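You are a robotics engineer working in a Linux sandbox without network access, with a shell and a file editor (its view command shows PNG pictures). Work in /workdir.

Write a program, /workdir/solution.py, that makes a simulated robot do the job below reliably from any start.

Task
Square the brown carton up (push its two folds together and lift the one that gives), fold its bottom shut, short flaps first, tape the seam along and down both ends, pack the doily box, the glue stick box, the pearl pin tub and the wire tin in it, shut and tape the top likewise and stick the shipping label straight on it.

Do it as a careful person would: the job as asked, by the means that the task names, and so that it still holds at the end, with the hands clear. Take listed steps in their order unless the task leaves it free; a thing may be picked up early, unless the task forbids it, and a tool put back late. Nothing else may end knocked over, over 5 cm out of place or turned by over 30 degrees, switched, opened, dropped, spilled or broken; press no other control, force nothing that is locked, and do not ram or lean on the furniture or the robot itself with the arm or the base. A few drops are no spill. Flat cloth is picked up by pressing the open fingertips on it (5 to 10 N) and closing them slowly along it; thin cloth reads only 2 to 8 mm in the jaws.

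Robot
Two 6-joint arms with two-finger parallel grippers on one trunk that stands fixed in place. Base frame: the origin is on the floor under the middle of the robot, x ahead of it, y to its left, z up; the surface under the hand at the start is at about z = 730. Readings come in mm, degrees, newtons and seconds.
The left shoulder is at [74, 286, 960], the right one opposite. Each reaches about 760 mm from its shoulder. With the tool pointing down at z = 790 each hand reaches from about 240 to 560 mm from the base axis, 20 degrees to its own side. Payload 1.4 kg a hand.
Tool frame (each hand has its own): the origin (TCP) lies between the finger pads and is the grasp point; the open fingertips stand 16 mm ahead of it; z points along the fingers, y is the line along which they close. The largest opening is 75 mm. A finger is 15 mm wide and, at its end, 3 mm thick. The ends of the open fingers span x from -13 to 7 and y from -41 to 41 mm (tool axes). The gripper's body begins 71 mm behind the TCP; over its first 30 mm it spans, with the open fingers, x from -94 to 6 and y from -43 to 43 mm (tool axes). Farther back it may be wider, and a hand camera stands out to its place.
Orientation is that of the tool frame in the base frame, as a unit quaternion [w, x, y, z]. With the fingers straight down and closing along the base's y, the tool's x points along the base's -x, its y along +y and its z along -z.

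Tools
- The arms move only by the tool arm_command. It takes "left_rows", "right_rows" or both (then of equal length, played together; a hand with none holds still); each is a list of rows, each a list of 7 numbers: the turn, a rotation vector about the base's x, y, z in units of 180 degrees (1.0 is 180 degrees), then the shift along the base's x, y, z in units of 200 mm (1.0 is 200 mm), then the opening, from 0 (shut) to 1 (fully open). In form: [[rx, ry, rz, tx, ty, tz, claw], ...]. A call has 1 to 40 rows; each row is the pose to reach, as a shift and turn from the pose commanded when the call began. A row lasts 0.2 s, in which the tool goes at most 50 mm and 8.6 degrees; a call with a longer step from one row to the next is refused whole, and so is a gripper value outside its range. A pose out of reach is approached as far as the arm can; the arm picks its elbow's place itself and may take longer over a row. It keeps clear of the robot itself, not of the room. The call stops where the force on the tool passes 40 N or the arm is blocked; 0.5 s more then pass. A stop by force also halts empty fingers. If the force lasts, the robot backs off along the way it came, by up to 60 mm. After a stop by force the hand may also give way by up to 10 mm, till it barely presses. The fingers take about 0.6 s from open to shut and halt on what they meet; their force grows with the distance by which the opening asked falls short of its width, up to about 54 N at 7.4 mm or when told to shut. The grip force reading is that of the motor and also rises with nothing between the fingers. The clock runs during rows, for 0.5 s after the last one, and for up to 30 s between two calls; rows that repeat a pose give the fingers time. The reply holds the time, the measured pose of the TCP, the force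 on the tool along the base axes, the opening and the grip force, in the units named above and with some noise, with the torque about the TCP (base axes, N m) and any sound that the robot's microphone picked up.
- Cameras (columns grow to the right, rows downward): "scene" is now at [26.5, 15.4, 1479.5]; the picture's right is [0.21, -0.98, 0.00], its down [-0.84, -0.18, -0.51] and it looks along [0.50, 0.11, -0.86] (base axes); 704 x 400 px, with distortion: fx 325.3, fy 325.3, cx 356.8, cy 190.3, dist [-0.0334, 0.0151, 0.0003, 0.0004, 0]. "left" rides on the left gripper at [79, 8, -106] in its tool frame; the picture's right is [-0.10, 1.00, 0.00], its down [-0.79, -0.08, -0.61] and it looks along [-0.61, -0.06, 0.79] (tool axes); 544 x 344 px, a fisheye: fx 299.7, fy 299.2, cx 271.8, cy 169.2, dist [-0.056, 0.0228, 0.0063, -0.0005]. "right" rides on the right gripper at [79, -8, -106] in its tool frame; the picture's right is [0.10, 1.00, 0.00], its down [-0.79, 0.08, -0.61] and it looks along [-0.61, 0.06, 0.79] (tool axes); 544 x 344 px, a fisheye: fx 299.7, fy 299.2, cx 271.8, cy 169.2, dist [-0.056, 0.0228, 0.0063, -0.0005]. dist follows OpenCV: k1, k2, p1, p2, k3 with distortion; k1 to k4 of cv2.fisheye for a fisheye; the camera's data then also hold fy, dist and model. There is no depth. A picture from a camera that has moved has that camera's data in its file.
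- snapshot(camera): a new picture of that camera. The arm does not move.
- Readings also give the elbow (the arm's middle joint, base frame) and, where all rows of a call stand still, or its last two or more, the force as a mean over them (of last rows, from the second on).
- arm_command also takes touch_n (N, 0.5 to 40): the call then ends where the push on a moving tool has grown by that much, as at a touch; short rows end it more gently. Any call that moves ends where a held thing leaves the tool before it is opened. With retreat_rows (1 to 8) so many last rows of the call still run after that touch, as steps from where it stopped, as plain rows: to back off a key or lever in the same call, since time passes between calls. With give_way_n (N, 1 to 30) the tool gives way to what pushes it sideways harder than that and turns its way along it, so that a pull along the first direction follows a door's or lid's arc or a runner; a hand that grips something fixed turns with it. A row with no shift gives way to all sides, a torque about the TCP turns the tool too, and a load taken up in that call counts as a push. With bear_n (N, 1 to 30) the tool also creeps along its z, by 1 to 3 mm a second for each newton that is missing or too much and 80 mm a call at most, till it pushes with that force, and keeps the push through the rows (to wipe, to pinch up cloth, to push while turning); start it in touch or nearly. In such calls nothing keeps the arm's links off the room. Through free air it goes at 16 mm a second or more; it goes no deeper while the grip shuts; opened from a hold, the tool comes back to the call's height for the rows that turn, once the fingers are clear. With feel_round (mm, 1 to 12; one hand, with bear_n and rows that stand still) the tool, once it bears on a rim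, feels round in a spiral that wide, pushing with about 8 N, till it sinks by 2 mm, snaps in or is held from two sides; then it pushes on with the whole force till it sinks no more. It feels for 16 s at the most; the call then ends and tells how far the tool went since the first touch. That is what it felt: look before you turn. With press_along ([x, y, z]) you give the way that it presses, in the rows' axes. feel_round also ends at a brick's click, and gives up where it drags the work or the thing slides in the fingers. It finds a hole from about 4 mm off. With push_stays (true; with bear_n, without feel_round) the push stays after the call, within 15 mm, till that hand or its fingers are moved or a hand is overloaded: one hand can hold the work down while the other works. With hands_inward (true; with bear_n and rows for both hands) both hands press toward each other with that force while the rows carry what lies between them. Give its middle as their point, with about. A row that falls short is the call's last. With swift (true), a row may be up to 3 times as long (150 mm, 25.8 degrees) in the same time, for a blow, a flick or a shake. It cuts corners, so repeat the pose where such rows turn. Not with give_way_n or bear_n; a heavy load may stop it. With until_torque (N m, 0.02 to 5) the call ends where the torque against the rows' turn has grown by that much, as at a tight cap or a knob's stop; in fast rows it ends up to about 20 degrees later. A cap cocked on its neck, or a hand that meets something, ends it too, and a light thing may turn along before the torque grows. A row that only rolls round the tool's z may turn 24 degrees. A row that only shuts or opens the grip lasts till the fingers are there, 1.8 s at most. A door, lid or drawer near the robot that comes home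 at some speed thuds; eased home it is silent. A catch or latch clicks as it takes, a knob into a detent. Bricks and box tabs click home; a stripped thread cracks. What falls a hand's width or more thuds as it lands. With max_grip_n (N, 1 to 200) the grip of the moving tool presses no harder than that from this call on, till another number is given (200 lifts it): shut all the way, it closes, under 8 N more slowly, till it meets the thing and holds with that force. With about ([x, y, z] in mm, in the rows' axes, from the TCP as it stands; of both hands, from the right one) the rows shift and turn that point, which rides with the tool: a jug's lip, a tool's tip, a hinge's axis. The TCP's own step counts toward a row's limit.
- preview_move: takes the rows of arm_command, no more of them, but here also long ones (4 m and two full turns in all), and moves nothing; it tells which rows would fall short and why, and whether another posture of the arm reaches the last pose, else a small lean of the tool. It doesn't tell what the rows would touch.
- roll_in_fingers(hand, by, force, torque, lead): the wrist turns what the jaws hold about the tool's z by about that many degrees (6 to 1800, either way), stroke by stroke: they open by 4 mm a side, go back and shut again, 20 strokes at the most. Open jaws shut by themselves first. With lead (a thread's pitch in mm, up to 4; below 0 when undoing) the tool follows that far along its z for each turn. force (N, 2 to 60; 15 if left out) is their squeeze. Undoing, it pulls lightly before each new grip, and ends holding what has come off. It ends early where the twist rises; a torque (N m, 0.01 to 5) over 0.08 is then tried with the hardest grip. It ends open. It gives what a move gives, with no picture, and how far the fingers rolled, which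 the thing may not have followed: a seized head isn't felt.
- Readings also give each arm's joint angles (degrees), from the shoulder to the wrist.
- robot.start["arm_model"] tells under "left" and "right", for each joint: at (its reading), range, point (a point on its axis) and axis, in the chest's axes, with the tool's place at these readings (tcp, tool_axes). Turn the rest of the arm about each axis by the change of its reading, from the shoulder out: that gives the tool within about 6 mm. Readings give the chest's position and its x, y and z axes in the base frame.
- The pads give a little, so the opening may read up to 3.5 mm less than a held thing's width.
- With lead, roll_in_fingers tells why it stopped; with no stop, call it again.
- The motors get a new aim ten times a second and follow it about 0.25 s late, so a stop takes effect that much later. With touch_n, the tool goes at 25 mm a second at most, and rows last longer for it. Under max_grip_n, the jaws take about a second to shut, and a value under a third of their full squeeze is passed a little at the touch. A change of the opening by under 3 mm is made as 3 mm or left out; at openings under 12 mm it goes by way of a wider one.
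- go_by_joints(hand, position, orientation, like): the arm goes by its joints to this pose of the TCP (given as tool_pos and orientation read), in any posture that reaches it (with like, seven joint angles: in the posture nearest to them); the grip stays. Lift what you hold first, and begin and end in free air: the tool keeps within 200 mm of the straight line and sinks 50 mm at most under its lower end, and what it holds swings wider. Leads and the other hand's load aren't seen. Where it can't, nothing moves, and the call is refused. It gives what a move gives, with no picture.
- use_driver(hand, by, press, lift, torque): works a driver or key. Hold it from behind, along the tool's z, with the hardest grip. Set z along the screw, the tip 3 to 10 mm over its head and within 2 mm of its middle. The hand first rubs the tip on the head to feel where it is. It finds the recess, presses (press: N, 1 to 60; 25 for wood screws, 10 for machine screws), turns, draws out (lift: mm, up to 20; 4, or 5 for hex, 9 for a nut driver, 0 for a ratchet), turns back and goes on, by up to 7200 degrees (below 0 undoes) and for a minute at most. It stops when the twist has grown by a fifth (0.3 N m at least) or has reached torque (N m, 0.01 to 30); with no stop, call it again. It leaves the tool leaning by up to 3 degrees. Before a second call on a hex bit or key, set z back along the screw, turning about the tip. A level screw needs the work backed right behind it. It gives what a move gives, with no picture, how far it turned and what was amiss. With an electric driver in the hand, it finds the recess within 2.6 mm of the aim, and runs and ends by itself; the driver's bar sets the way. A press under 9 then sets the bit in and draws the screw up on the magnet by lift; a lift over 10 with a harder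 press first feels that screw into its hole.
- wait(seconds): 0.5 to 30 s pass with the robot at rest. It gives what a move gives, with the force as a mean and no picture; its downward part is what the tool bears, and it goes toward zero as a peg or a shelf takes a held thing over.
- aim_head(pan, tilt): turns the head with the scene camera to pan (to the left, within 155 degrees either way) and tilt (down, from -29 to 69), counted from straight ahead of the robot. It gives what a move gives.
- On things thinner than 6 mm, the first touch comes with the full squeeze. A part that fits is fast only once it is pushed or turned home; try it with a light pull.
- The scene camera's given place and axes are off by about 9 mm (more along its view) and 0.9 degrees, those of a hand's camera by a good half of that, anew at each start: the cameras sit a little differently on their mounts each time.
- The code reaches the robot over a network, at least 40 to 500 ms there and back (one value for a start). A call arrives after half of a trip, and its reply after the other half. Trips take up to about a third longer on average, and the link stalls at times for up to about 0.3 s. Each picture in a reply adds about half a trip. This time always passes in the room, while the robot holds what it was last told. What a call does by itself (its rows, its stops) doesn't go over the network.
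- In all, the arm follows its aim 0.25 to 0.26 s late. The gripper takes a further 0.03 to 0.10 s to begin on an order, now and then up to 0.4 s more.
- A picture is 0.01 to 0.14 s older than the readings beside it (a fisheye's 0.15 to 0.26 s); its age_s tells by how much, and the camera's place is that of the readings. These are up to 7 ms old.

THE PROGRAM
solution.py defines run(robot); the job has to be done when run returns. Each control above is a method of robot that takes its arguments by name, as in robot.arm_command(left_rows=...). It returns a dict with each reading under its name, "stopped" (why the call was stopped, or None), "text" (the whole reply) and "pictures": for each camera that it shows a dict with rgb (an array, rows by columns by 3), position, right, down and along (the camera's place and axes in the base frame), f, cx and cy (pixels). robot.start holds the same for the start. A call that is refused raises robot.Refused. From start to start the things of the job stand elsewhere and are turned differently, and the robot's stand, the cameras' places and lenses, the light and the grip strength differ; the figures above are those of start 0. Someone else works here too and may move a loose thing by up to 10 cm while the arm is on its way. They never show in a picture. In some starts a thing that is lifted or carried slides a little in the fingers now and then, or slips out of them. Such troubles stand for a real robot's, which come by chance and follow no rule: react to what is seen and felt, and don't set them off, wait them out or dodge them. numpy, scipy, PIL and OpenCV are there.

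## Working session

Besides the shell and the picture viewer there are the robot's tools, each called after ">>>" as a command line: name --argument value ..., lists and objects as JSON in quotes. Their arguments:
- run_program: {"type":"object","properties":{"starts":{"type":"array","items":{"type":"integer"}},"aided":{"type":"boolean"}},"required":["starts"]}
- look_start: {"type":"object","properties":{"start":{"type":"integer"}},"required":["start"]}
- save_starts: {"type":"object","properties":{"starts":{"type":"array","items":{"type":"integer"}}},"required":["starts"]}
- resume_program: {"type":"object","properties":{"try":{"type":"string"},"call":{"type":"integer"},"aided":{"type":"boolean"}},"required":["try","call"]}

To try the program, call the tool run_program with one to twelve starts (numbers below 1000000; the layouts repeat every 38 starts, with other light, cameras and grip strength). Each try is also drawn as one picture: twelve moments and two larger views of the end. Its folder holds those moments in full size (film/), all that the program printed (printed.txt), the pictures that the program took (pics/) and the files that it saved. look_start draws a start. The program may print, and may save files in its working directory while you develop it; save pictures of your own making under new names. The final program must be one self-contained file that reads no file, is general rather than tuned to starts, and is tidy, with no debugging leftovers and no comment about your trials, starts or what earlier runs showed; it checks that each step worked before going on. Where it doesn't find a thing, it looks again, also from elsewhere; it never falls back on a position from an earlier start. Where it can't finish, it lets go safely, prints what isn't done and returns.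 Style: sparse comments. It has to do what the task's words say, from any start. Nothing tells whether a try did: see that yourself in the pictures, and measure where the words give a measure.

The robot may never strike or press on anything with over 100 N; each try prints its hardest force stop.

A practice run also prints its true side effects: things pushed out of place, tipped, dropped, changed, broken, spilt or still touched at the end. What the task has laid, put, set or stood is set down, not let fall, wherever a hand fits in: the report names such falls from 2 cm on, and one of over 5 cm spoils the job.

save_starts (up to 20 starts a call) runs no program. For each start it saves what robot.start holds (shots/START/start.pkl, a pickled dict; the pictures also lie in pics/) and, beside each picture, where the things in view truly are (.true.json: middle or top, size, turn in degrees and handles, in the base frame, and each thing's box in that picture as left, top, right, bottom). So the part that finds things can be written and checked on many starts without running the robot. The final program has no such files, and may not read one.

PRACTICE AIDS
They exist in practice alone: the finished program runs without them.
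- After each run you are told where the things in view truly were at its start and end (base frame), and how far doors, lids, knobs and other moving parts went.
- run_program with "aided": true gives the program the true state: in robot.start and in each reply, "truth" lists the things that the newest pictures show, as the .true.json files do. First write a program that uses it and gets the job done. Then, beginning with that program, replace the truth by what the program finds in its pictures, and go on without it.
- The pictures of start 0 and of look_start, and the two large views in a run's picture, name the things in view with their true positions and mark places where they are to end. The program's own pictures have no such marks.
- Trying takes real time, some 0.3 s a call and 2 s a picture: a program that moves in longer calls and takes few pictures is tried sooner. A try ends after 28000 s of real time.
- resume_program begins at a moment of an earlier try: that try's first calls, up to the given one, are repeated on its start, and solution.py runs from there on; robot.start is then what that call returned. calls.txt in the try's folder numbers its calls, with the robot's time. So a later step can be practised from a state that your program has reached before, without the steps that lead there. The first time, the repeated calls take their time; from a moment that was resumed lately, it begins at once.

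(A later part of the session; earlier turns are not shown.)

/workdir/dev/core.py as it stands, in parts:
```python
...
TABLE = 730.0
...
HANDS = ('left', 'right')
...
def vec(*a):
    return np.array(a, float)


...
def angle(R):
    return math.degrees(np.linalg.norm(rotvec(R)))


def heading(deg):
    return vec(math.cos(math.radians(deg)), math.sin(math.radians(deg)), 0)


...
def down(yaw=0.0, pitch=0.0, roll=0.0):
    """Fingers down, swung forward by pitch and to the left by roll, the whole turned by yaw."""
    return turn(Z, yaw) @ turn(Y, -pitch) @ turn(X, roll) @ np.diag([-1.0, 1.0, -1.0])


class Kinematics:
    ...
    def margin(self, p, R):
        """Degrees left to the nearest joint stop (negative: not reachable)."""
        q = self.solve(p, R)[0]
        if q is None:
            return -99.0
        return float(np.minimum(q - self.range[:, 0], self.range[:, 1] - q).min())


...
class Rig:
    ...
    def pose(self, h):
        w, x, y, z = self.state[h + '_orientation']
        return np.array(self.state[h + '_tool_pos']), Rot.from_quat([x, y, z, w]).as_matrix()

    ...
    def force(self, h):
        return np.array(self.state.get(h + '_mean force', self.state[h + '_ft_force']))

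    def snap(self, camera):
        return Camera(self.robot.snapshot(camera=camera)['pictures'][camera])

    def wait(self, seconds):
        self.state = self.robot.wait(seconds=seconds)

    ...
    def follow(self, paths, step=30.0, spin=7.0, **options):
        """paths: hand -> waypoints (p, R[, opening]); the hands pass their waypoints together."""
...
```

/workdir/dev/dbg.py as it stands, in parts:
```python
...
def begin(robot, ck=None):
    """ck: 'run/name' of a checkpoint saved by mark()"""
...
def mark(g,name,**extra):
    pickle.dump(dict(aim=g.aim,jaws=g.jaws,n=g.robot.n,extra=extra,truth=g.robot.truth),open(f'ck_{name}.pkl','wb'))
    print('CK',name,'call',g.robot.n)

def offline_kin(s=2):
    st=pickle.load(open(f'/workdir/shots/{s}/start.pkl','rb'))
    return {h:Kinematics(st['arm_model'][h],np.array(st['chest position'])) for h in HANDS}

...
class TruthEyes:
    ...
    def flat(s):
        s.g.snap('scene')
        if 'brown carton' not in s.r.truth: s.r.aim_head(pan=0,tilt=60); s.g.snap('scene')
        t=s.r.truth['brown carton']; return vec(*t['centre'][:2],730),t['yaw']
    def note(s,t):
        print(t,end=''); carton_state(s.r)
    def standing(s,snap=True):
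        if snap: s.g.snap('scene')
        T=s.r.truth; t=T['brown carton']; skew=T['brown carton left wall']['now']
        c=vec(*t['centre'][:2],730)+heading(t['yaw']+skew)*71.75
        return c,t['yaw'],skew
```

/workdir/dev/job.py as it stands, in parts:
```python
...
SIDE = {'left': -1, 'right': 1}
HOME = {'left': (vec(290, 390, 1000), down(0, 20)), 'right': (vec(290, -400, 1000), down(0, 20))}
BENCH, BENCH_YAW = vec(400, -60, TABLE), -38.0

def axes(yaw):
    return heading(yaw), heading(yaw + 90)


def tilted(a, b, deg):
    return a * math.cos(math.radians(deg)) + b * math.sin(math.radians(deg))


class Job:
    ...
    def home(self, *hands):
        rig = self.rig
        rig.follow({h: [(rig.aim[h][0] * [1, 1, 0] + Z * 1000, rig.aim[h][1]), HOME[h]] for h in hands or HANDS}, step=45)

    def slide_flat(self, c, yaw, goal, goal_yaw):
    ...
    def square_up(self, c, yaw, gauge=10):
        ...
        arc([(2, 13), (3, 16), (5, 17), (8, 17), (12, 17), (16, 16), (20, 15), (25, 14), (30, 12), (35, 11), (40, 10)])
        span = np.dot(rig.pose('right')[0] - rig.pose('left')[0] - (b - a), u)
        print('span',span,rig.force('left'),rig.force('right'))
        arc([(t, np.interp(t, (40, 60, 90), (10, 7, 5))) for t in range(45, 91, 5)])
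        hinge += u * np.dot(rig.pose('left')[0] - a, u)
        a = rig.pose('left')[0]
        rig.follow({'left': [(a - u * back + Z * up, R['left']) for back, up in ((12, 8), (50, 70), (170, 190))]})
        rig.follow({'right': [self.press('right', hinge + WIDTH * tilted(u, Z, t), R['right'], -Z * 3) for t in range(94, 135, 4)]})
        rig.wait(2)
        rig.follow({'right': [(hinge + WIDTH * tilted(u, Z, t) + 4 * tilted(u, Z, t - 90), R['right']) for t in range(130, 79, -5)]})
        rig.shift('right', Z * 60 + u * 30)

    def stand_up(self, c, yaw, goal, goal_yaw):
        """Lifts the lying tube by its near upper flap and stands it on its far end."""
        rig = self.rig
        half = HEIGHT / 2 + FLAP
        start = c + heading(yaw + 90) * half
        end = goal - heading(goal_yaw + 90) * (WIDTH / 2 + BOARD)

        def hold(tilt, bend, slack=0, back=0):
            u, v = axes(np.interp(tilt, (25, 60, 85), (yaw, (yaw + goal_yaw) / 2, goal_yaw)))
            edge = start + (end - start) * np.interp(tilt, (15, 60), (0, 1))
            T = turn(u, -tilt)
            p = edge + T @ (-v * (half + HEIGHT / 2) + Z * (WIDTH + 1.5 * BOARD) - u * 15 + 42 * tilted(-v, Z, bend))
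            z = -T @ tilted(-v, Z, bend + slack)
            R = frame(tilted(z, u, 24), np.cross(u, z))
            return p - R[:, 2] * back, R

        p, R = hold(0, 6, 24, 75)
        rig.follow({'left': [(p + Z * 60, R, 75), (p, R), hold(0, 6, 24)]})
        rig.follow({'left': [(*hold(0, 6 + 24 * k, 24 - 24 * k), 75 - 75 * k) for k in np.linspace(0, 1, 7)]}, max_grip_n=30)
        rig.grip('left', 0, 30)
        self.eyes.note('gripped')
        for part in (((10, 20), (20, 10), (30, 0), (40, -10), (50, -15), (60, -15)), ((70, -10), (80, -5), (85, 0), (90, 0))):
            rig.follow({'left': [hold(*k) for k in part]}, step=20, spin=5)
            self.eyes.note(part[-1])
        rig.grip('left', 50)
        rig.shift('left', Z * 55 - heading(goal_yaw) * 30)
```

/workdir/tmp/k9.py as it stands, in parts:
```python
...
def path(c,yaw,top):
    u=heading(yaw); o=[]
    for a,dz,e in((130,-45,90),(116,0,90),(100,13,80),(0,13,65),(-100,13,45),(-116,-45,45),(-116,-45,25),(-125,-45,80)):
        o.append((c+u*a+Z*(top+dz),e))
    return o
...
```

View /workdir/tmp/a.png

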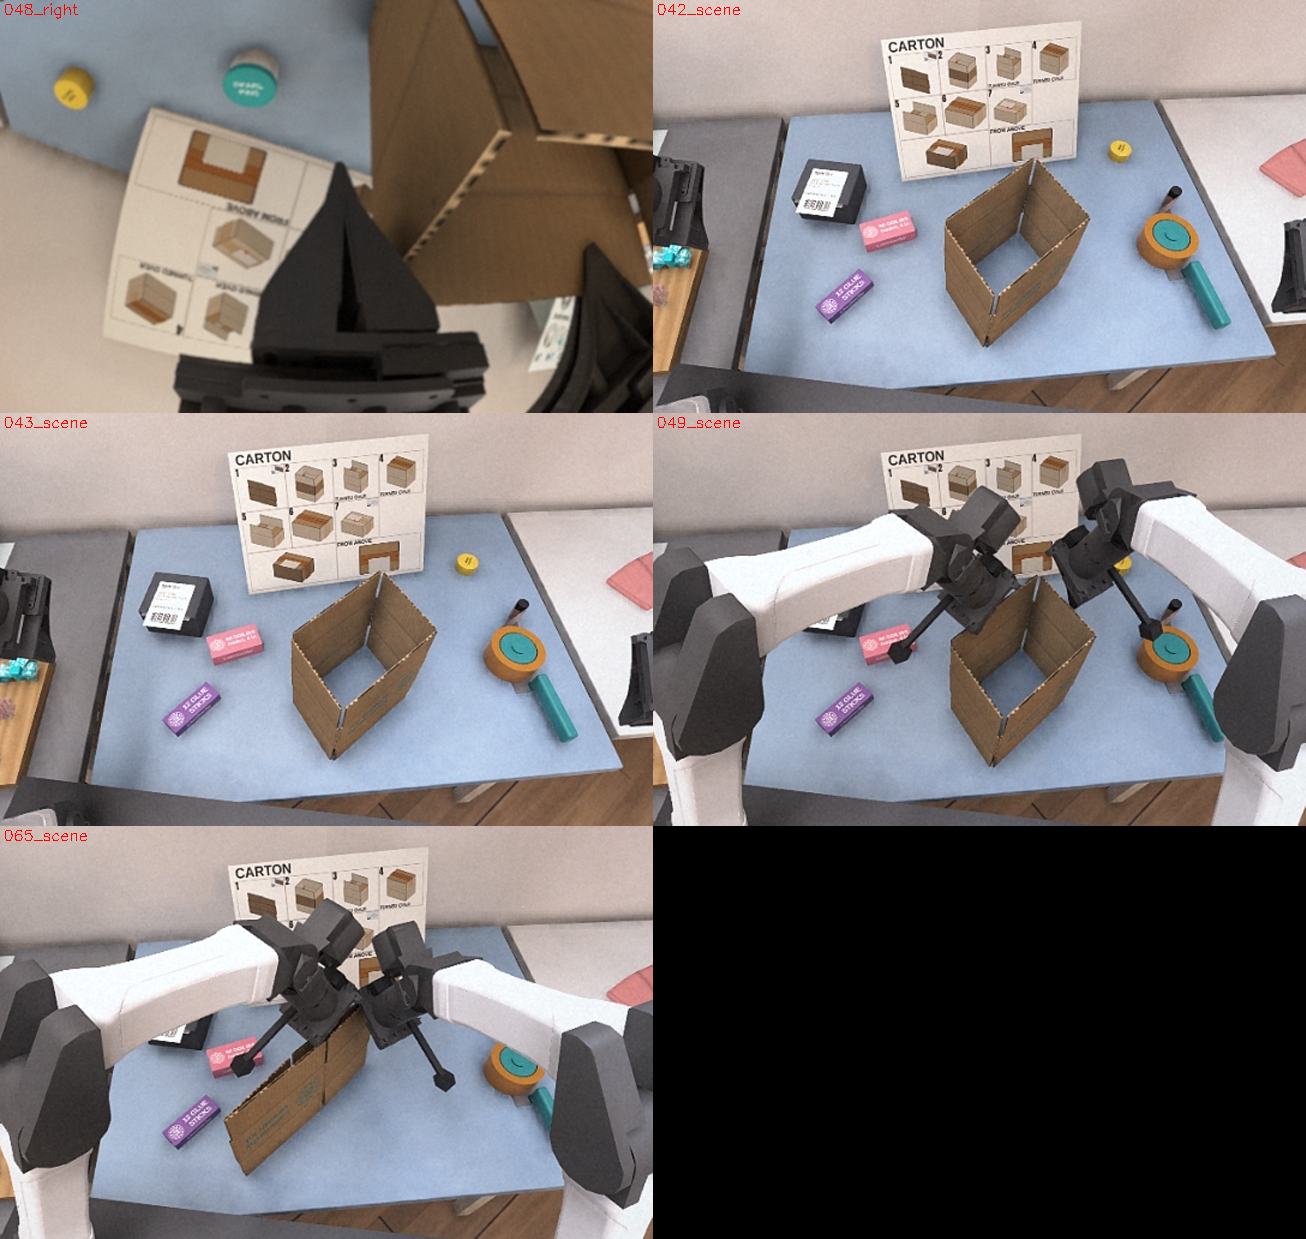

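```bash
cd /workdir; cat > tmp/k10.py <<'EOF'
import sys; sys.path.insert(0,'/workdir/dev')
from dbg import *
from job import *
K=offline_kin()
for yaw in(-45,-60):
  c=vec(400,-50,730); u,v=axes(yaw)
  for h in HANDS:
    s=SIDE[h]
    for pitch in(0,12,25):
      row=f'{yaw} {h} {pitch}: '
      for lean in(15,25,35):
        R=down(yaw+90,pitch,s*lean)
        for top in(160,92):
            row+=' '.join(f"{K[h].margin(c+u*s*100+Z*top+48*tilted(Z,-s*u,a)+7*tilted(s*u,Z,a)-R[:,2]*16+Z*e,R):3.0f}" for a,e in((-30,50),(-30,0),(135,0)))+' |'
      print(row)
EOF
python3 tmp/k10.py
```

```text
-45 left 0:  26  35  33 | 35  35  33 | 35  35  33 | 35  35  33 | 35  35  33 | 35  32  33 |
-45 left 12:  25  31  31 | 31  31  31 | 33  33  33 | 33  33  33 | 36  36  36 | 36  32  36 |
-45 left 25:  24  27  28 | 27  27  28 | 32  32  33 | 32  32  33 | 37  37  38 | 37  32  38 |
-45 right 0: -99 -99   3 |-99 -99  17 |-99 -99 -12 |-99 -99   7 |-99 -99 -99 |-99 -99 -99 |
-45 right 12: -99  -6  25 |  2  15  38 |-99 -99  17 |-99  -1  29 |-99 -99   5 |-99 -99  18 |
-45 right 25:  10  23  46 | 27  37  59 |-12   9  37 | 14  25  50 |-99 -99  25 | -7   7  37 |
-60 left 0:  23  35  45 | 39  50  51 | 36  48  52 | 52  51  52 | 49  51  52 | 48  41  50 |
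-60 left 12:  29  40  50 | 44  53  50 | 41  53  52 | 53  46  52 | 54  46  51 | 43  36  45 |
-60 left 25:  34  45  48 | 50  51  48 | 47  51  53 | 48  41  51 | 51  41  46 | 38  31  41 |
-60 right 0: -99 -13  15 | -5   9  28 |-99 -99  12 |-99   1  24 |-99 -99   7 |-99 -10  19 |
-60 right 12:   1  15  35 | 19  30  48 | -7   8  32 | 13  23  44 |-99  -1  27 |  4  14  39 |
-60 right 25:  25  36  56 | 40  51  67 | 18  30  52 | 33  44  58 |  8  20  46 | 24  34  48 |
```

```bash
cd /workdir; python3 - <<'EOF'
s=open('/workdir/dev/job.py').read()
s=s.replace("BENCH, BENCH_YAW = vec(400, -60, TABLE), -38.0","BENCH, BENCH_YAW = vec(400, -50, TABLE), -58.0")
s=s.replace("rig.wait(2)","rig.wait(30)")
s=s.replace("(((10, 20), (20, 10), (30, 0), (40, -10), (50, -15), (60, -15)), ((70, -10), (80, -5), (85, 0), (90, 0)))","(((10, 22), (20, 15), (30, 12), (40, 12), (50, 12), (60, 10)), ((70, 6), (80, 2), (85, 0), (90, 0)))")
s=s.replace("self.eyes.note(part[-1])","self.eyes.note((part[-1],rig.pose('left')[0]-rig.aim['left'][0],round(angle(rig.pose('left')[1]@rig.aim['left'][1].T))))")
open('/workdir/dev/job.py','w').write(s)
EOF
cat > solution.py <<'EOF'
import sys; sys.path.insert(0,'/workdir/dev')
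from dbg import *
from job import *
def run(robot):
    robot,g,ex=begin(robot); robot.quiet=2
    e=TruthEyes(g); j=Job(g,e)
    j.home()
    j.slide_flat(*e.flat(),vec(380,-20,730),-88)
    j.square_up(*e.flat()); e.note('squared')
    j.home('right')
    j.stand_up(*e.flat(),BENCH,BENCH_YAW); j.home(); g.snap('scene'); e.note('stood')
    mark(g,'stood')
    c,yaw,skew=e.standing(); u,v=axes(yaw); n=heading(yaw+skew-90)
    R={h:down(yaw+skew,25,SIDE[h]*24) for h in HANDS}
    def at(h,phi,r=48):
        s=SIDE[h]
        return c+u*s*100+Z*160+r*tilted(Z,-s*n,phi)+7*tilted(s*n,Z,phi)-R[h][:,2]*16-np.cross(Z,n)*10,R[h]
    g.follow({h:[(at(h,-30)[0]+Z*70,R[h],0),at(h,-30)] for h in HANDS})
    for top,hold in ((20,0),(45,0),(90,0),(115,0),(135,0),(150,10)):
        g.follow({h:[at(h,a) for a in np.linspace(-30,top,14)] for h in HANDS})
        if hold: g.wait(hold)
        if top==135: g.snap('scene')
        e.note((top,hold,g.force('left'),g.force('right')))
        if np.linalg.norm(g.force('right'))>12: break
        g.follow({h:[at(h,a) for a in np.linspace(top,-30,14)] for h in HANDS}); e.note('   back')
    g.wait(20); e.note('rest'); g.snap('scene')
EOF
```

```text
(no output)
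```

>>> run_program --starts '[2]' --aided true

```text
start 2: the program ran to its end; ended at 171 s after 48 calls; force stops 0; side effects: none; picture: runs/029_start2/film.png
truly, at the start (base frame, mm): brown carton middle [386.0, 0.0, 732.0], turned -88.0 degrees; doily box middle [496.0, 194.0, 746.0], turned -64.0 degrees; brown carton inside top [347.0, -1.0, 803.0], turned -88.0 degrees; glue stick box middle [346.0, 247.0, 741.0], turned -36.0 degrees; pearl pin tub middle [630.0, -142.0, 747.0], turned 127.0 degrees; wire tin middle [788.0, -315.0, 743.0], turned 159.0 degrees; shipping label middle [539.0, 330.0, 805.0], turned -91.0 degrees; doily ruffle middle [202.0, 558.0, 769.0], turned -16.0 degrees; doily ruffle middle [285.0, 574.0, 769.0], turned 31.0 degrees; doily ruffle middle [186.0, 643.0, 769.0], turned -157.0 degrees; doily ruffle middle [268.0, 659.0, 769.0], turned -110.0 degrees; ribbon bow middle [390.0, 595.0, 762.0], turned 101.0 degrees; teal tape gun middle [497.0, -400.0, 759.0], turned 16.0 degrees; pick board middle [277.0, 617.0, 743.0], turned -79.0 degrees; doily ruffle middle [351.0, 675.0, 769.0], turned -63.0 degrees; brown carton right bottom flap middle [315.0, -173.0, 734.0], turned to -0.0 degrees (shut 90.0, open 0.0)
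truly, at the end (base frame, mm): brown carton middle [428.0, -96.0, 846.0], turned 5.0 degrees; doily box middle [496.0, 194.0, 746.0], turned -64.0 degrees; brown carton inside top [422.0, -24.0, 886.0], turned 5.0 degrees; glue stick box middle [346.0, 247.0, 741.0], turned -36.0 degrees; pearl pin tub middle [630.0, -142.0, 747.0], turned 127.0 degrees; wire tin middle [788.0, -315.0, 743.0], turned 159.0 degrees; shipping label middle [539.0, 330.0, 805.0], turned -91.0 degrees; brown carton front bottom flap middle [428.0, -96.0, 928.0], turned to -0.7 degrees (shut 90.0, open 0.0); brown carton left bottom flap middle [356.0, -38.0, 924.0], turned to 7.1 degrees (shut 90.0, open 0.0); brown carton left wall middle [352.0, -36.0, 846.0], turned to 63.8 degrees (shut 90.0, open 0.0); brown carton back bottom flap middle [479.0, 38.0, 928.0], turned to 0.3 degrees (shut 90.0, open 0.0); brown carton front top flap middle [428.0, -96.0, 765.0], turned to -0.2 degrees (shut 90.0, open 0.0); brown carton right bottom flap middle [554.0, -21.0, 924.0], turned to 2.6 degrees (shut 90.0, open 0.0); brown carton back wall middle [479.0, 38.0, 846.0], turned to 116.2 degrees (shut 90.0, open 0.0); brown carton left top flap middle [352.0, -36.0, 769.0], turned to -1.1 degrees (shut 90.0, open 0.0); brown carton right wall middle [555.0, -21.0, 846.0], turned to 63.8 degrees (shut 90.0, open 0.0)
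truly, parts that move: brown carton right bottom flap turns from 90 (shut) to 0 (open) degrees: -0 at the start, -1.4 to 17 on the way, 2.6 at the end; brown carton back bottom flap turns from 90 (shut) to 0 (open) degrees: 0 at the start, -12.3 to 5.5 on the way, 0.3 at the end; brown carton right wall turns from 90 (shut) to 0 (open) degrees: 2 at the start, 2 to 135 on the way, 63.8 at the end; brown carton left wall turns from 90 (shut) to 0 (open) degrees: 2 at the start, 2 to 135 on the way, 63.8 at the end; brown carton back wall turns from 90 (shut) to 0 (open) degrees: 178 at the start, 45 to 178 on the way, 116.2 at the end; brown carton right top flap turns from 90 (shut) to 0 (open) degrees: -0 at the start, -0 to -0 on the way, -0 at the end; brown carton left top flap turns from 90 (shut) to 0 (open) degrees: 0 at the start, -1.2 to 0 on the way, -1.1 at the end; brown carton back top flap turns from 90 (shut) to 0 (open) degrees: 0 at the start, -0.4 to 6 on the way, -0.4 at the end
contact {'left': np.float64(10.100000000000023), 'right': np.float64(19.5)} [374.6  94.  740.4] [ 387.2 -267.7  749.7] 361.91939579125847
span -29.125103496498262 [1.5 8.  2.9] [  3.1 -10.3   2.4]
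squared   T c[379, -16, 732] y-87 t0 lw=81
gripped   T c[383, -17, 736] y-86 t5 bbf=-12 lw=84
((60, 10), array([ 3.8, -0.8,  4. ]), 1)   T c[292, -27, 828] y-72 t60 bbf=-7 lw=49
((90, 0), array([13.7, -6.7, 21.1]), 5)   T c[335, -71, 853] y-59 t93 bbf=6 btf=6 lw=74
stood   T c[328, -75, 846] y-59 t90 lw=74
CK stood call 30
(20, 0, array([-2. ,  3.5,  0.8]), array([ 2.3, -2.6,  1.5]))   T c[331, -83, 846] y-57 t90 lbf=11 lw=76 rbf=8
   back   T c[330, -85, 846] y-56 t90 lw=77
(45, 0, array([-3.4,  6.7,  4.6]), array([ 4.8, -6.4,  4.9]))   T c[335, -86, 846] y-51 t90 bbf=-2 fbf=-4 lbf=25 lw=74 rbf=17
   back   T c[328, -90, 846] y-50 t90 lbf=10 lw=78 rbf=4
(90, 0, array([-1. ,  1.6,  1.7]), array([ 1.1, -0.9,  1.4]))   T c[304, -98, 846] y-10 t90 bbf=-2 fbf=-4 lbf=7 lw=30 rbf=4
   back   T c[331, -120, 846] y-15 t90 lbf=6 lw=61 rbf=4
(115, 0, array([-1.4,  0. ,  1.6]), array([-0.3, -1. ,  0.6]))   T c[341, -107, 847] y6 t91 fbf=-2 lbf=4 lw=33 rbf=3
   back   T c[395, -119, 846] y10 t90 lbf=6 lw=60 rbf=3
(135, 0, array([-0.8, -1.4,  6.3]), array([-0.7,  0.4,  1.2]))   T c[423, -97, 846] y5 t90 lbf=7 lw=63 rbf=3
   back   T c[424, -97, 846] y5 t90 lbf=7 lw=63 rbf=3
(150, 10, array([-0.3, -0.2,  0.3]), array([-0.2,  0.1,  0.5]))   T c[428, -96, 846] y5 t90 lbf=7 lw=64 rbf=3
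   back   T c[428, -96, 846] y5 t90 lbf=7 lw=64 rbf=3
rest   T c[428, -96, 846] y5 t90 lbf=7 lw=64 rbf=3
```

```bash
cd /workdir; cut -c1-210 runs/015_start2/printed.txt | head -22; cut -c1-230 runs/016_start2/printed.txt | head -14; python3 dev/montage.py 029 /film/0[6-9]* /film/10* /pics/*scene.png -s 0.8 -c 4 -r 180,0,560,330
```

```text
30 [376.5 102.6 740. ] [-0.2  9.7  2.5] [ 395.6 -240.3  813. ] [  2.1 -11.4   1.6] 27.3 [386.0, -7.0, 732.0] 0
60 [377.  103.7 739.3] [0.8 6.7 4.9] [ 392.5 -185.   869.8] [-0.4 -6.1  6.3] 61.5 [386.0, -7.0, 732.0] 0
90 [377.1 104.  739.2] [-0.6  3.8  2. ] [ 388.2 -114.4  890.1] [ 2.9 -1.5  4.2] 92.4 [386.0, -8.0, 733.0] 1
left away [374.5 275.5 908.8] [-0.8 -0.1 -1.4] [ 388.  -113.9  890.1] [ 1.2 -1.1  4.8] 91.7 [386.0, -8.0, 732.0] 0
CK at90 call 15
110 [374.6 275.5 908.9] [-0.5  0.4 -0.1] [385.8 -67.5 881.9] [0.3 0.  3.6] 111.3 [386.0, -8.0, 732.0] 0
130 [374.7 275.6 908.9] [-0.6  0.   0.3] [385.1 -25.7 857.9] [-1.   0.2  4.5] 131.6 [386.0, -8.0, 732.0] 0
150 [374.7 275.6 908.9] [-0.7 -0.2  0. ] [383.   14.8 847.3] [  1.  -10.   23.9] 135.1 [387.0, 26.0, 732.0] 0
('back', 140) [374.8 275.6 909. ] [-1.1  0.8 -0.4] [384.7  -3.9 852.5] [1.1 2.8 3.1] 135.0 [385.0, 9.0, 732.0] 0
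('back', 130) [374.8 275.6 909. ] [-0.5  0.  -0.1] [384.8 -26.8 862.5] [ 1.4 -0.1  0.7] 129.4 [385.0, -4.0, 732.0] 0
('back', 120) [374.8 275.6 909. ] [ 0.6 -0.4 -0.7] [385.8 -46.6 874.8] [-0.4  0.9  1. ] 119.8 [385.0, -4.0, 732.0] 0
('back', 110) [374.8 275.6 909. ] [0.6 0.3 0.1] [386.2 -68.9 884.3] [1.2 1.  1.8] 109.9 [385.0, -4.0, 732.0] 0
('back', 100) [374.8 275.6 909. ] [-0.1 -0.6 -0.3] [386.4 -92.4 889.7] [-0.2  0.8  0.8] 100.0 [385.0, -4.0, 732.0] 0
('back', 90) [374.8 275.6 909. ] [ 0.2  0.8 -0.6] [ 387.1 -118.2  890.7] [ 0.4 -0.4  2.3] 89.5 [385.0, -4.0, 732.0] 0
('back', 80) [374.8 275.6 909. ] [ 0.   0.7 -0.5] [ 388.6 -143.9  886.4] [-0.2  0.5  0.4] 80.0 [385.0, -4.0, 732.0] 0
('back', 70) [374.8 275.6 909. ] [ 0.2  0.5 -0.3] [ 390.9 -167.6  880.7] [-0.5 -0.4  0.4] 80.0 [385.0, -4.0, 732.0] 0
('back', 60) [374.8 275.6 909. ] [-0.2 -0.1  0.2] [ 392.1 -187.7  866.8] [-2.3  0.9  0.9] 80.0 [385.0, -4.0, 732.0] 0
rest [374.8 275.6 909. ] [-0.2 -0.1 -0.1] [ 392.1 -229.   904.3] [ 0.3 -0.1 -0.7] 80.0 [385.0, -4.0, 732.0] 0
rest [374.8 275.6 909. ] [-0.1 -0.1 -0.1] [ 392.2 -229.   904.4] [ 0.4 -0.2 -0.5] 80.0 [385.0, -4.0, 732.0] 0
rest [374.8 275.6 909. ] [ 0.1 -0.1 -0. ] [ 392.2 -229.   904.5] [ 0.4 -0.1 -0.3] 80.0 [385.0, -4.0, 732.0] 0
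top [383.3 -23.7 856.2] [-1.8 -0.1  3.8]   T c[386.0, -8.0, 732.0] y-87.0 t0 bbf=0.0 btf=0.0 bw=47.3 fbf=0.0 ftf=0.0 lbf=0.0 ltf=0.0 lw=132.7 rbf=-0.0 rtf=-0.0 rw=132.7
held [383.4 -23.6 856.1] [-1.3  0.7  2.9]   T c[386.0, -8.0, 732.0] y-87.0 t0 bbf=0.0 btf=0.0 bw=47.1 fbf=0.0 ftf=0.0 lbf=0.0 ltf=0.0 lw=132.9 rbf=-0.0 rtf=-0.0 rw=132.9
free [ 391.2 -209.   919.2] [ 1.1 -0.3 -1.2]   T c[386.0, -9.0, 732.0] y-87.0 t0 bbf=0.0 btf=0.0 bw=113.3 fbf=0.0 ftf=0.0 lbf=0.0 ltf=-0.0 lw=66.7 rbf=-0.0 rtf=-0.0 rw=66.7
CK squared call 20
('push', 45) [288.7 -42.7 853.5] [-1.6 -0.5  2. ]   T c[409.0, 15.0, 733.0] y-96.0 t1 bbf=4.6 btf=0.0 bw=133.2 fbf=1.4 ftf=0.0 lbf=-0.0 ltf=-0.0 lw=46.8 rbf=-1.4 rtf=-0.0 rw=46.8
('back', 45) [280.8 -41.  903.8] [ 0.  -0.4 -1.3]   T c[409.0, 15.0, 732.0] y-96.0 t0 bbf=1.6 btf=0.0 bw=119.3 fbf=1.3 ftf=0.0 lbf=0.0 ltf=-0.0 lw=60.7 rbf=-1.4 rtf=-0.0 rw=60.7
('push', 90) [322.2 -40.5 835.1] [-2.5 -1.4  0.7]   T c[485.0, 16.0, 732.0] y-114.0 t0 bbf=4.0 btf=0.0 bw=143.9 fbf=1.3 ftf=0.0 lbf=0.0 ltf=-0.0 lw=36.1 rbf=-1.4 rtf=-0.0 rw=36.1
('back', 90) [280.4 -40.5 905.1] [-0.3 -0.5 -0.8]   T c[483.0, 17.0, 732.0] y-113.0 t0 bbf=1.6 btf=0.0 bw=122.4 fbf=1.3 ftf=0.0 lbf=0.0 ltf=-0.0 lw=36.1 rbf=-1.1 rtf=-0.0 rw=57.6
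('push', 110) [338.7 -39.2 837.1] [-2.2 -1.5  0.9]   T c[503.0, 17.0, 732.0] y-109.0 t0 bbf=1.7 btf=0.0 bw=118.2 fbf=1.3 ftf=0.0 lbf=0.0 ltf=-0.0 lw=61.8 rbf=-1.1 rtf=-0.0 rw=61.8
('back', 110) [279.4 -42.4 903.7] [ 0.   0.8 -0.7]   T c[503.0, 17.0, 732.0] y-109.0 t0 bbf=1.6 btf=0.0 bw=118.2 fbf=1.3 ftf=0.0 lbf=0.0 ltf=-0.0 lw=61.8 rbf=-1.1 rtf=-0.0 rw=61.8
('push', 130) [354.7 -38.6 841.9] [-1.  -2.1 -0.3]   T c[513.0, 16.0, 732.0] y-107.0 t0 bbf=1.3 btf=0.0 bw=114.8 fbf=1.3 ftf=0.0 lbf=0.0 ltf=-0.0 lw=65.2 rbf=-1.1 rtf=-0.0 rw=65.2
('back', 130) [280.9 -42.4 904.1] [-0.8  0.5 -2.2]   T c[513.0, 16.0, 732.0] y-107.0 t0 bbf=1.3 btf=0.0 bw=114.8 fbf=1.3 ftf=0.0 lbf=0.0 ltf=-0.0 lw=65.2 rbf=-1.1 rtf=-0.0 rw=65.2
rest [281.  -42.  904.8] [-0.1  0.3 -0.5]   T c[513.0, 16.0, 732.0] y-107.0 t0 bbf=1.3 btf=0.0 bw=114.8 fbf=1.3 ftf=0.0 lbf=0.0 ltf=-0.0 lw=65.2 rbf=-1.1 rtf=-0.0 rw=65.2
/workdir/runs/029_start2 12 (792, 1216, 3)
```

View /workdir/tmp/a.png

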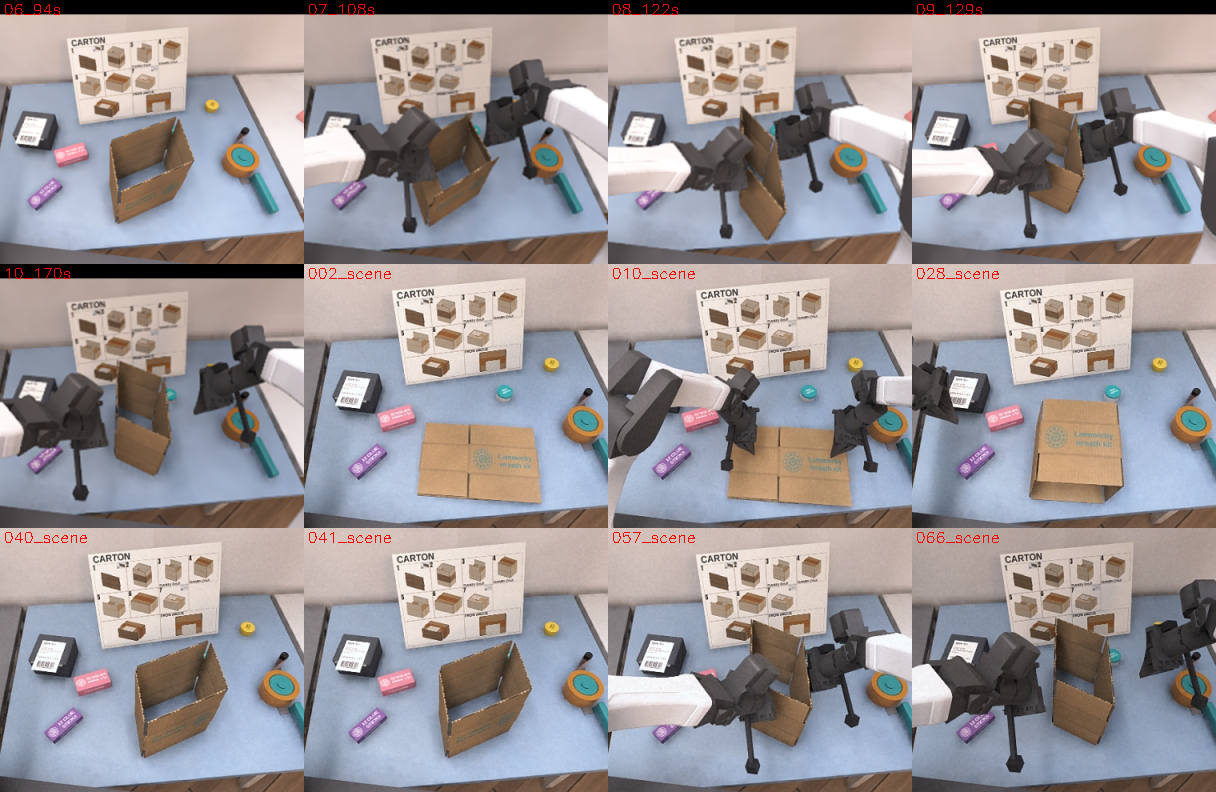

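```bash
cd /workdir; ls; ls dev runs | head -100; wc -l dev/*.py solution.py
```

```text
dev
pics
runs
shots
solution.py
start0
tmp
dev:
__pycache__
core.py
dbg.py
job.py
montage.py
overlay.py
t_kin.py
t_views.py

runs:
003_start2
004_start2
005_start2
006_start2
007_start2
008_start2
009_start2
010_start2
011_start2
012_start2
013_start2
014_start2
015_start2
016_start2
017_start2
018_start2
019_start2
020_start2
021_start0
021_start2
021_start33
021_start8
022_start116
022_start2
022_start40
022_start78
023_start78
024_start2
025_start2
026_start2
027_start2
028_start2
029_start2
  279 dev/core.py
  115 dev/dbg.py
  112 dev/job.py
   23 dev/montage.py
   24 dev/overlay.py
   15 dev/t_kin.py
    6 dev/t_views.py
   26 solution.py
  600 total
```

```bash
cd /workdir; cat dev/core.py
```

```text
import math
import re
import numpy as np
import cv2
from scipy.spatial.transform import Rotation as Rot

TABLE = 730.0
X, Y, Z = np.eye(3)
HANDS = ('left', 'right')
STIFFNESS = np.array([300.0, 380, 300, 18, 14.5, 11])  # N m per radian


def vec(*a):
    return np.array(a, float)


def unit(v):
    return np.asarray(v, float) / np.linalg.norm(v)


def turn(axis, deg):
    return Rot.from_rotvec(unit(axis) * math.radians(deg)).as_matrix()


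def rotvec(R):
    return Rot.from_matrix(R).as_rotvec()


def angle(R):
    return math.degrees(np.linalg.norm(rotvec(R)))


def heading(deg):
    return vec(math.cos(math.radians(deg)), math.sin(math.radians(deg)), 0)


def bearing(v):
    return math.degrees(math.atan2(v[1], v[0]))


def wrap(deg, period=360.0):
    return (deg + period / 2) % period - period / 2


def frame(z, y):
    """Tool axes with the fingers along z, closing as nearly as possible along y."""
    z = unit(z)
    y = unit(y - z * np.dot(y, z))
    return np.column_stack([np.cross(y, z), y, z])


def down(yaw=0.0, pitch=0.0, roll=0.0):
    """Fingers down, swung forward by pitch and to the left by roll, the whole turned by yaw."""
    return turn(Z, yaw) @ turn(Y, -pitch) @ turn(X, roll) @ np.diag([-1.0, 1.0, -1.0])


class Kinematics:
    """Closed-form joint angles of one arm, with the lengths taken from the robot's arm model."""

    def __init__(self, model, chest):
        pt = np.array(model['point']) + chest
        ax = np.array(model['axis'])
        tool = np.array(model['tool_axes'])
        self.sign = np.sign(ax[0][2])
        self.base = vec(pt[0][0], pt[0][1], pt[1][2])
        self.lead = np.linalg.norm((pt[1] - self.base)[:2])
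        self.upper = np.linalg.norm(pt[3] - pt[1])
        self.fore = np.linalg.norm(pt[4] - pt[3])
        wrist = pt[6] + ax[6] * np.dot(pt[5] - pt[6], ax[6])
        self.link = np.linalg.norm(wrist - pt[4])
        self.wrist = tool @ (wrist - np.array(model['tcp']) - chest)
        used = [0, 1, 3, 4, 5, 6]
        self.range = np.array(model['range'])[used]
        self.zero = np.zeros(6)
        self.zero = np.array(model['at'])[used] - self.solve(np.array(model['tcp']) + chest, tool.T)[0]

    def solve(self, p, R):
        """Joint angles and the places of shoulder, elbow, wrist pitch and wrist yaw; None if out of reach."""
        w = p + R @ self.wrist
        e = unit((w - self.base) * [1, 1, 0])
        n = np.cross(Z, e)
        z = R[:, 2]
        d = unit(z - n * np.dot(z, n))
        j4 = w - self.link * d
        s = self.base + self.lead * e
        r, h = np.dot(j4 - s, e), j4[2] - s[2]
        span = math.hypot(r, h)
        if not abs(self.upper - self.fore) + 1 < span < self.upper + self.fore:
            return None, None
        up = math.atan2(h, r) + math.acos((self.upper ** 2 + span ** 2 - self.fore ** 2) / (2 * self.upper * span))
        elbow = s + self.upper * (math.cos(up) * e + math.sin(up) * Z)
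        fore = math.atan2(j4[2] - elbow[2], np.dot(j4 - elbow, e))
        dip = math.atan2(d[2], np.dot(d, e))
        a5 = np.cross(d, n)
        q = np.degrees([self.sign * math.atan2(e[1], e[0]), -up, up - fore, fore - dip,
                        -self.sign * math.asin(np.dot(z, n)),
                        -self.sign * math.atan2(np.dot(a5, R[:, 1]), np.dot(a5, R[:, 0]))])
        return wrap(q + self.zero), np.array([s, elbow, j4, w])

    def forward(self, q):
        """Tool pose at these joint angles, with each joint's axis and a point on it."""
        q = q - self.zero
        e = heading(self.sign * q[0])
        n = np.cross(Z, e)
        s = self.base + self.lead * e
        elbow = s + self.upper * turn(n, q[1]) @ e
        j4 = elbow + self.fore * turn(n, q[1] + q[2]) @ e
        d = turn(n, q[1] + q[2] + q[3]) @ e
        w = j4 + self.link * d
        a5 = np.cross(d, n)
        z = turn(a5, -self.sign * q[4]) @ d
        x = turn(z, self.sign * q[5]) @ a5
        R = np.column_stack([x, np.cross(z, x), z])
        axes = np.array([self.sign * Z, n, n, n, -self.sign * a5, self.sign * z])
        return w - R @ self.wrist, R, axes, np.array([self.base, s, elbow, j4, w, w])

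    def levers(self, q, at):
        """Motion of a point on the tool for each joint's turn (mm per radian)."""
        _, _, axes, points = self.forward(q)
        return np.cross(axes, at - points)

    def pressing(self, p, R, force, at=None):
        """The pose to command so that the soft joints push with this force while the tool is at (p, R)."""
        q = self.solve(p, R)[0]
        if q is None:
            return p, R
        torque = self.levers(q, p if at is None else at) @ force / 1000
        return self.forward(q + np.degrees(torque / STIFFNESS))[:2]

    def margin(self, p, R):
        """Degrees left to the nearest joint stop (negative: not reachable)."""
        q = self.solve(p, R)[0]
        if q is None:
            return -99.0
        return float(np.minimum(q - self.range[:, 0], self.range[:, 1] - q).min())


class Camera:
    """A picture with its lens and its pose (columns of R: right, down, along)."""

    def __init__(self, pic):
        self.rgb = np.asarray(pic['rgb'])
        self.p = np.array(pic['position'], float)
        self.R = Rot.from_matrix(np.column_stack([pic['right'], pic['down'], pic['along']])).as_matrix()
        self.K = np.array([[pic['f'], 0, pic['cx']], [0, pic.get('fy', pic['f']), pic['cy']], [0, 0, 1.0]])
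        self.dist = np.array(pic.get('dist', np.zeros(5)), float)
        self.fisheye = pic.get('model') == 'fisheye'

    def project(self, pts):
        pts = np.asarray(pts, float)
        c = (pts.reshape(-1, 3) - self.p) @ self.R
        k = self.dist
        if self.fisheye:
            r = np.hypot(c[:, 0], c[:, 1]) + 1e-9
            t = np.minimum(np.arctan2(r, c[:, 2]), 1.5)
            xy = c[:, :2] * (t * np.polyval([k[3], k[2], k[1], k[0], 1], t * t) / r)[:, None]
        else:
            x, y = (c[:, :2] / np.maximum(c[:, 2:], 1.0)).T
            s = x * x + y * y
            g = 1 + k[0] * s + k[1] * s * s + k[4] * s ** 3
            xy = np.column_stack([x * g + 2 * k[2] * x * y + k[3] * (s + 2 * x * x),
                                  y * g + k[2] * (s + 2 * y * y) + 2 * k[3] * x * y])
        return (xy * self.K.diagonal()[:2] + self.K[:2, 2]).reshape(pts.shape[:-1] + (2,))

    def rays(self, px):
        px = np.asarray(px, float)
        if self.fisheye:
            xy = (px.reshape(-1, 2) - self.K[:2, 2]) / self.K.diagonal()[:2]
            r = np.linalg.norm(xy, axis=1) + 1e-9
            t = r.copy()
            for _ in range(12):
                t = r / np.polyval([*self.dist[3::-1], 1], t * t)
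            d = np.column_stack([xy * (np.sin(t) / r)[:, None], np.cos(t)])
        else:
            xy = cv2.undistortPoints(px.reshape(-1, 1, 2), self.K, self.dist).reshape(-1, 2)
            d = np.column_stack([xy, np.ones(len(xy))])
            d /= np.linalg.norm(d, axis=1)[:, None]
        return (d @ self.R.T).reshape(px.shape[:-1] + (3,))

    def on_plane(self, px, z):
        d = self.rays(px)
        return self.p + d * ((z - self.p[2]) / d[..., 2])[..., None]


def blend(a, b, t):
    return a[0] + (b[0] - a[0]) * t, Rot.from_rotvec(rotvec(b[1] @ a[1].T) * t).as_matrix() @ a[1]


def nearest(path, pose):
    """The pose on a path that is closest to the given one."""
    poses = [blend(a, b, t) for a, b in zip(path, path[1:]) for t in np.linspace(0, 1, 21)]
    return min(poses, key=lambda q: np.sum((q[0] - pose[0]) ** 2) + angle(q[1] @ pose[1].T) ** 2)


class Rig:
    """Both arms, driven by absolute poses (p, R) with the opening in mm."""

    def __init__(self, robot):
        self.robot = robot
        self.state = robot.start
        chest = np.array(robot.start['chest position'])
        self.kin = {h: Kinematics(robot.start['arm_model'][h], chest) for h in HANDS}
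        self.aim = {h: self.pose(h) for h in HANDS}
        self.jaws = {h: 75.0 if self.opening(h) > 70 else self.opening(h) for h in HANDS}

    def pose(self, h):
        w, x, y, z = self.state[h + '_orientation']
        return np.array(self.state[h + '_tool_pos']), Rot.from_quat([x, y, z, w]).as_matrix()

    def opening(self, h):
        return self.state[h + '_opening']

    def force(self, h):
        return np.array(self.state.get(h + '_mean force', self.state[h + '_ft_force']))

    def snap(self, camera):
        return Camera(self.robot.snapshot(camera=camera)['pictures'][camera])

    def wait(self, seconds):
        self.state = self.robot.wait(seconds=seconds)

    def play(self, tracks, **options):
        """tracks: hand -> one (p, R, opening) a row. Returns why it stopped, or None."""
        count = len(next(iter(tracks.values())))
        for first in range(0, count, 40):
            rows = {}
            for h, track in tracks.items():
                p0, R0 = self.aim[h]
                rows[h + '_rows'] = [[*map(float, rotvec(R @ R0.T) / math.pi), *map(float, (p - p0) / 200),
                                      float(np.clip(jaws / 75, 0, 1))] for p, R, jaws in track[first:first + 40]]
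            self.state = self.robot.arm_command(**rows, **options)
            why = self.state['stopped']
            row = re.search(r'row (\d+)', why or '')
            for h, track in tracks.items():
                done = [(*self.aim[h], self.jaws[h])] + track[first:first + (min(int(row[1]), 40) if row else 40)]
                self.aim[h], self.jaws[h] = done[-1][:2], done[-1][2]
                if any(key.startswith(h + ' hand out of reach') for key in self.state):
                    self.aim[h] = self.pose(h)
                elif why:
                    self.aim[h] = nearest(done[-4:], self.pose(h))
            if why:
                return why
        return None

    def follow(self, paths, step=30.0, spin=7.0, **options):
        """paths: hand -> waypoints (p, R[, opening]); the hands pass their waypoints together."""
        tracks = {h: [] for h in paths}
        last = {h: (*self.aim[h], self.jaws[h]) for h in paths}
        for points in zip(*paths.values()):
            goal = {h: (np.array(w[0], float), w[1], w[2] if len(w) > 2 else last[h][2]) for h, w in zip(paths, points)}
            n = max(max(np.linalg.norm(goal[h][0] - last[h][0]) / step, angle(goal[h][1] @ last[h][1].T) / spin)
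                    for h in paths)
            n = max(1, math.ceil(n - 1e-6))
            for h in paths:
                tracks[h] += [(*blend(last[h], goal[h], k / n), last[h][2] + (goal[h][2] - last[h][2]) * k / n)
                              for k in range(1, n + 1)]
            last = goal
        return self.play(tracks, **options)

    def move(self, h, p=None, R=None, jaws=None, **options):
        goal = (self.aim[h][0] if p is None else p, self.aim[h][1] if R is None else R,
                self.jaws[h] if jaws is None else jaws)
        return self.follow({h: [goal]}, **options)

    def shift(self, h, by, **options):
        return self.move(h, self.aim[h][0] + by, **options)

    def grip(self, h, jaws, force=200):
        return self.play({h: [(*self.aim[h], jaws)] * 2}, max_grip_n=force)

    def swing(self, h, p, R):
        """Goes by the joints through free air."""
        x, y, z, w = Rot.from_matrix(R).as_quat()
        q = self.kin[h].solve(p, R)[0]
        like = {} if q is None else {'like': [float(v) for v in np.insert(q, 2, 0)]}
        self.state = self.robot.go_by_joints(hand=h, position=[float(v) for v in p],
                                             orientation=[float(v) for v in (w, x, y, z)], **like)
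        self.aim[h] = self.pose(h) if self.state['stopped'] else (np.array(p, float), R)
        return self.state['stopped']
```

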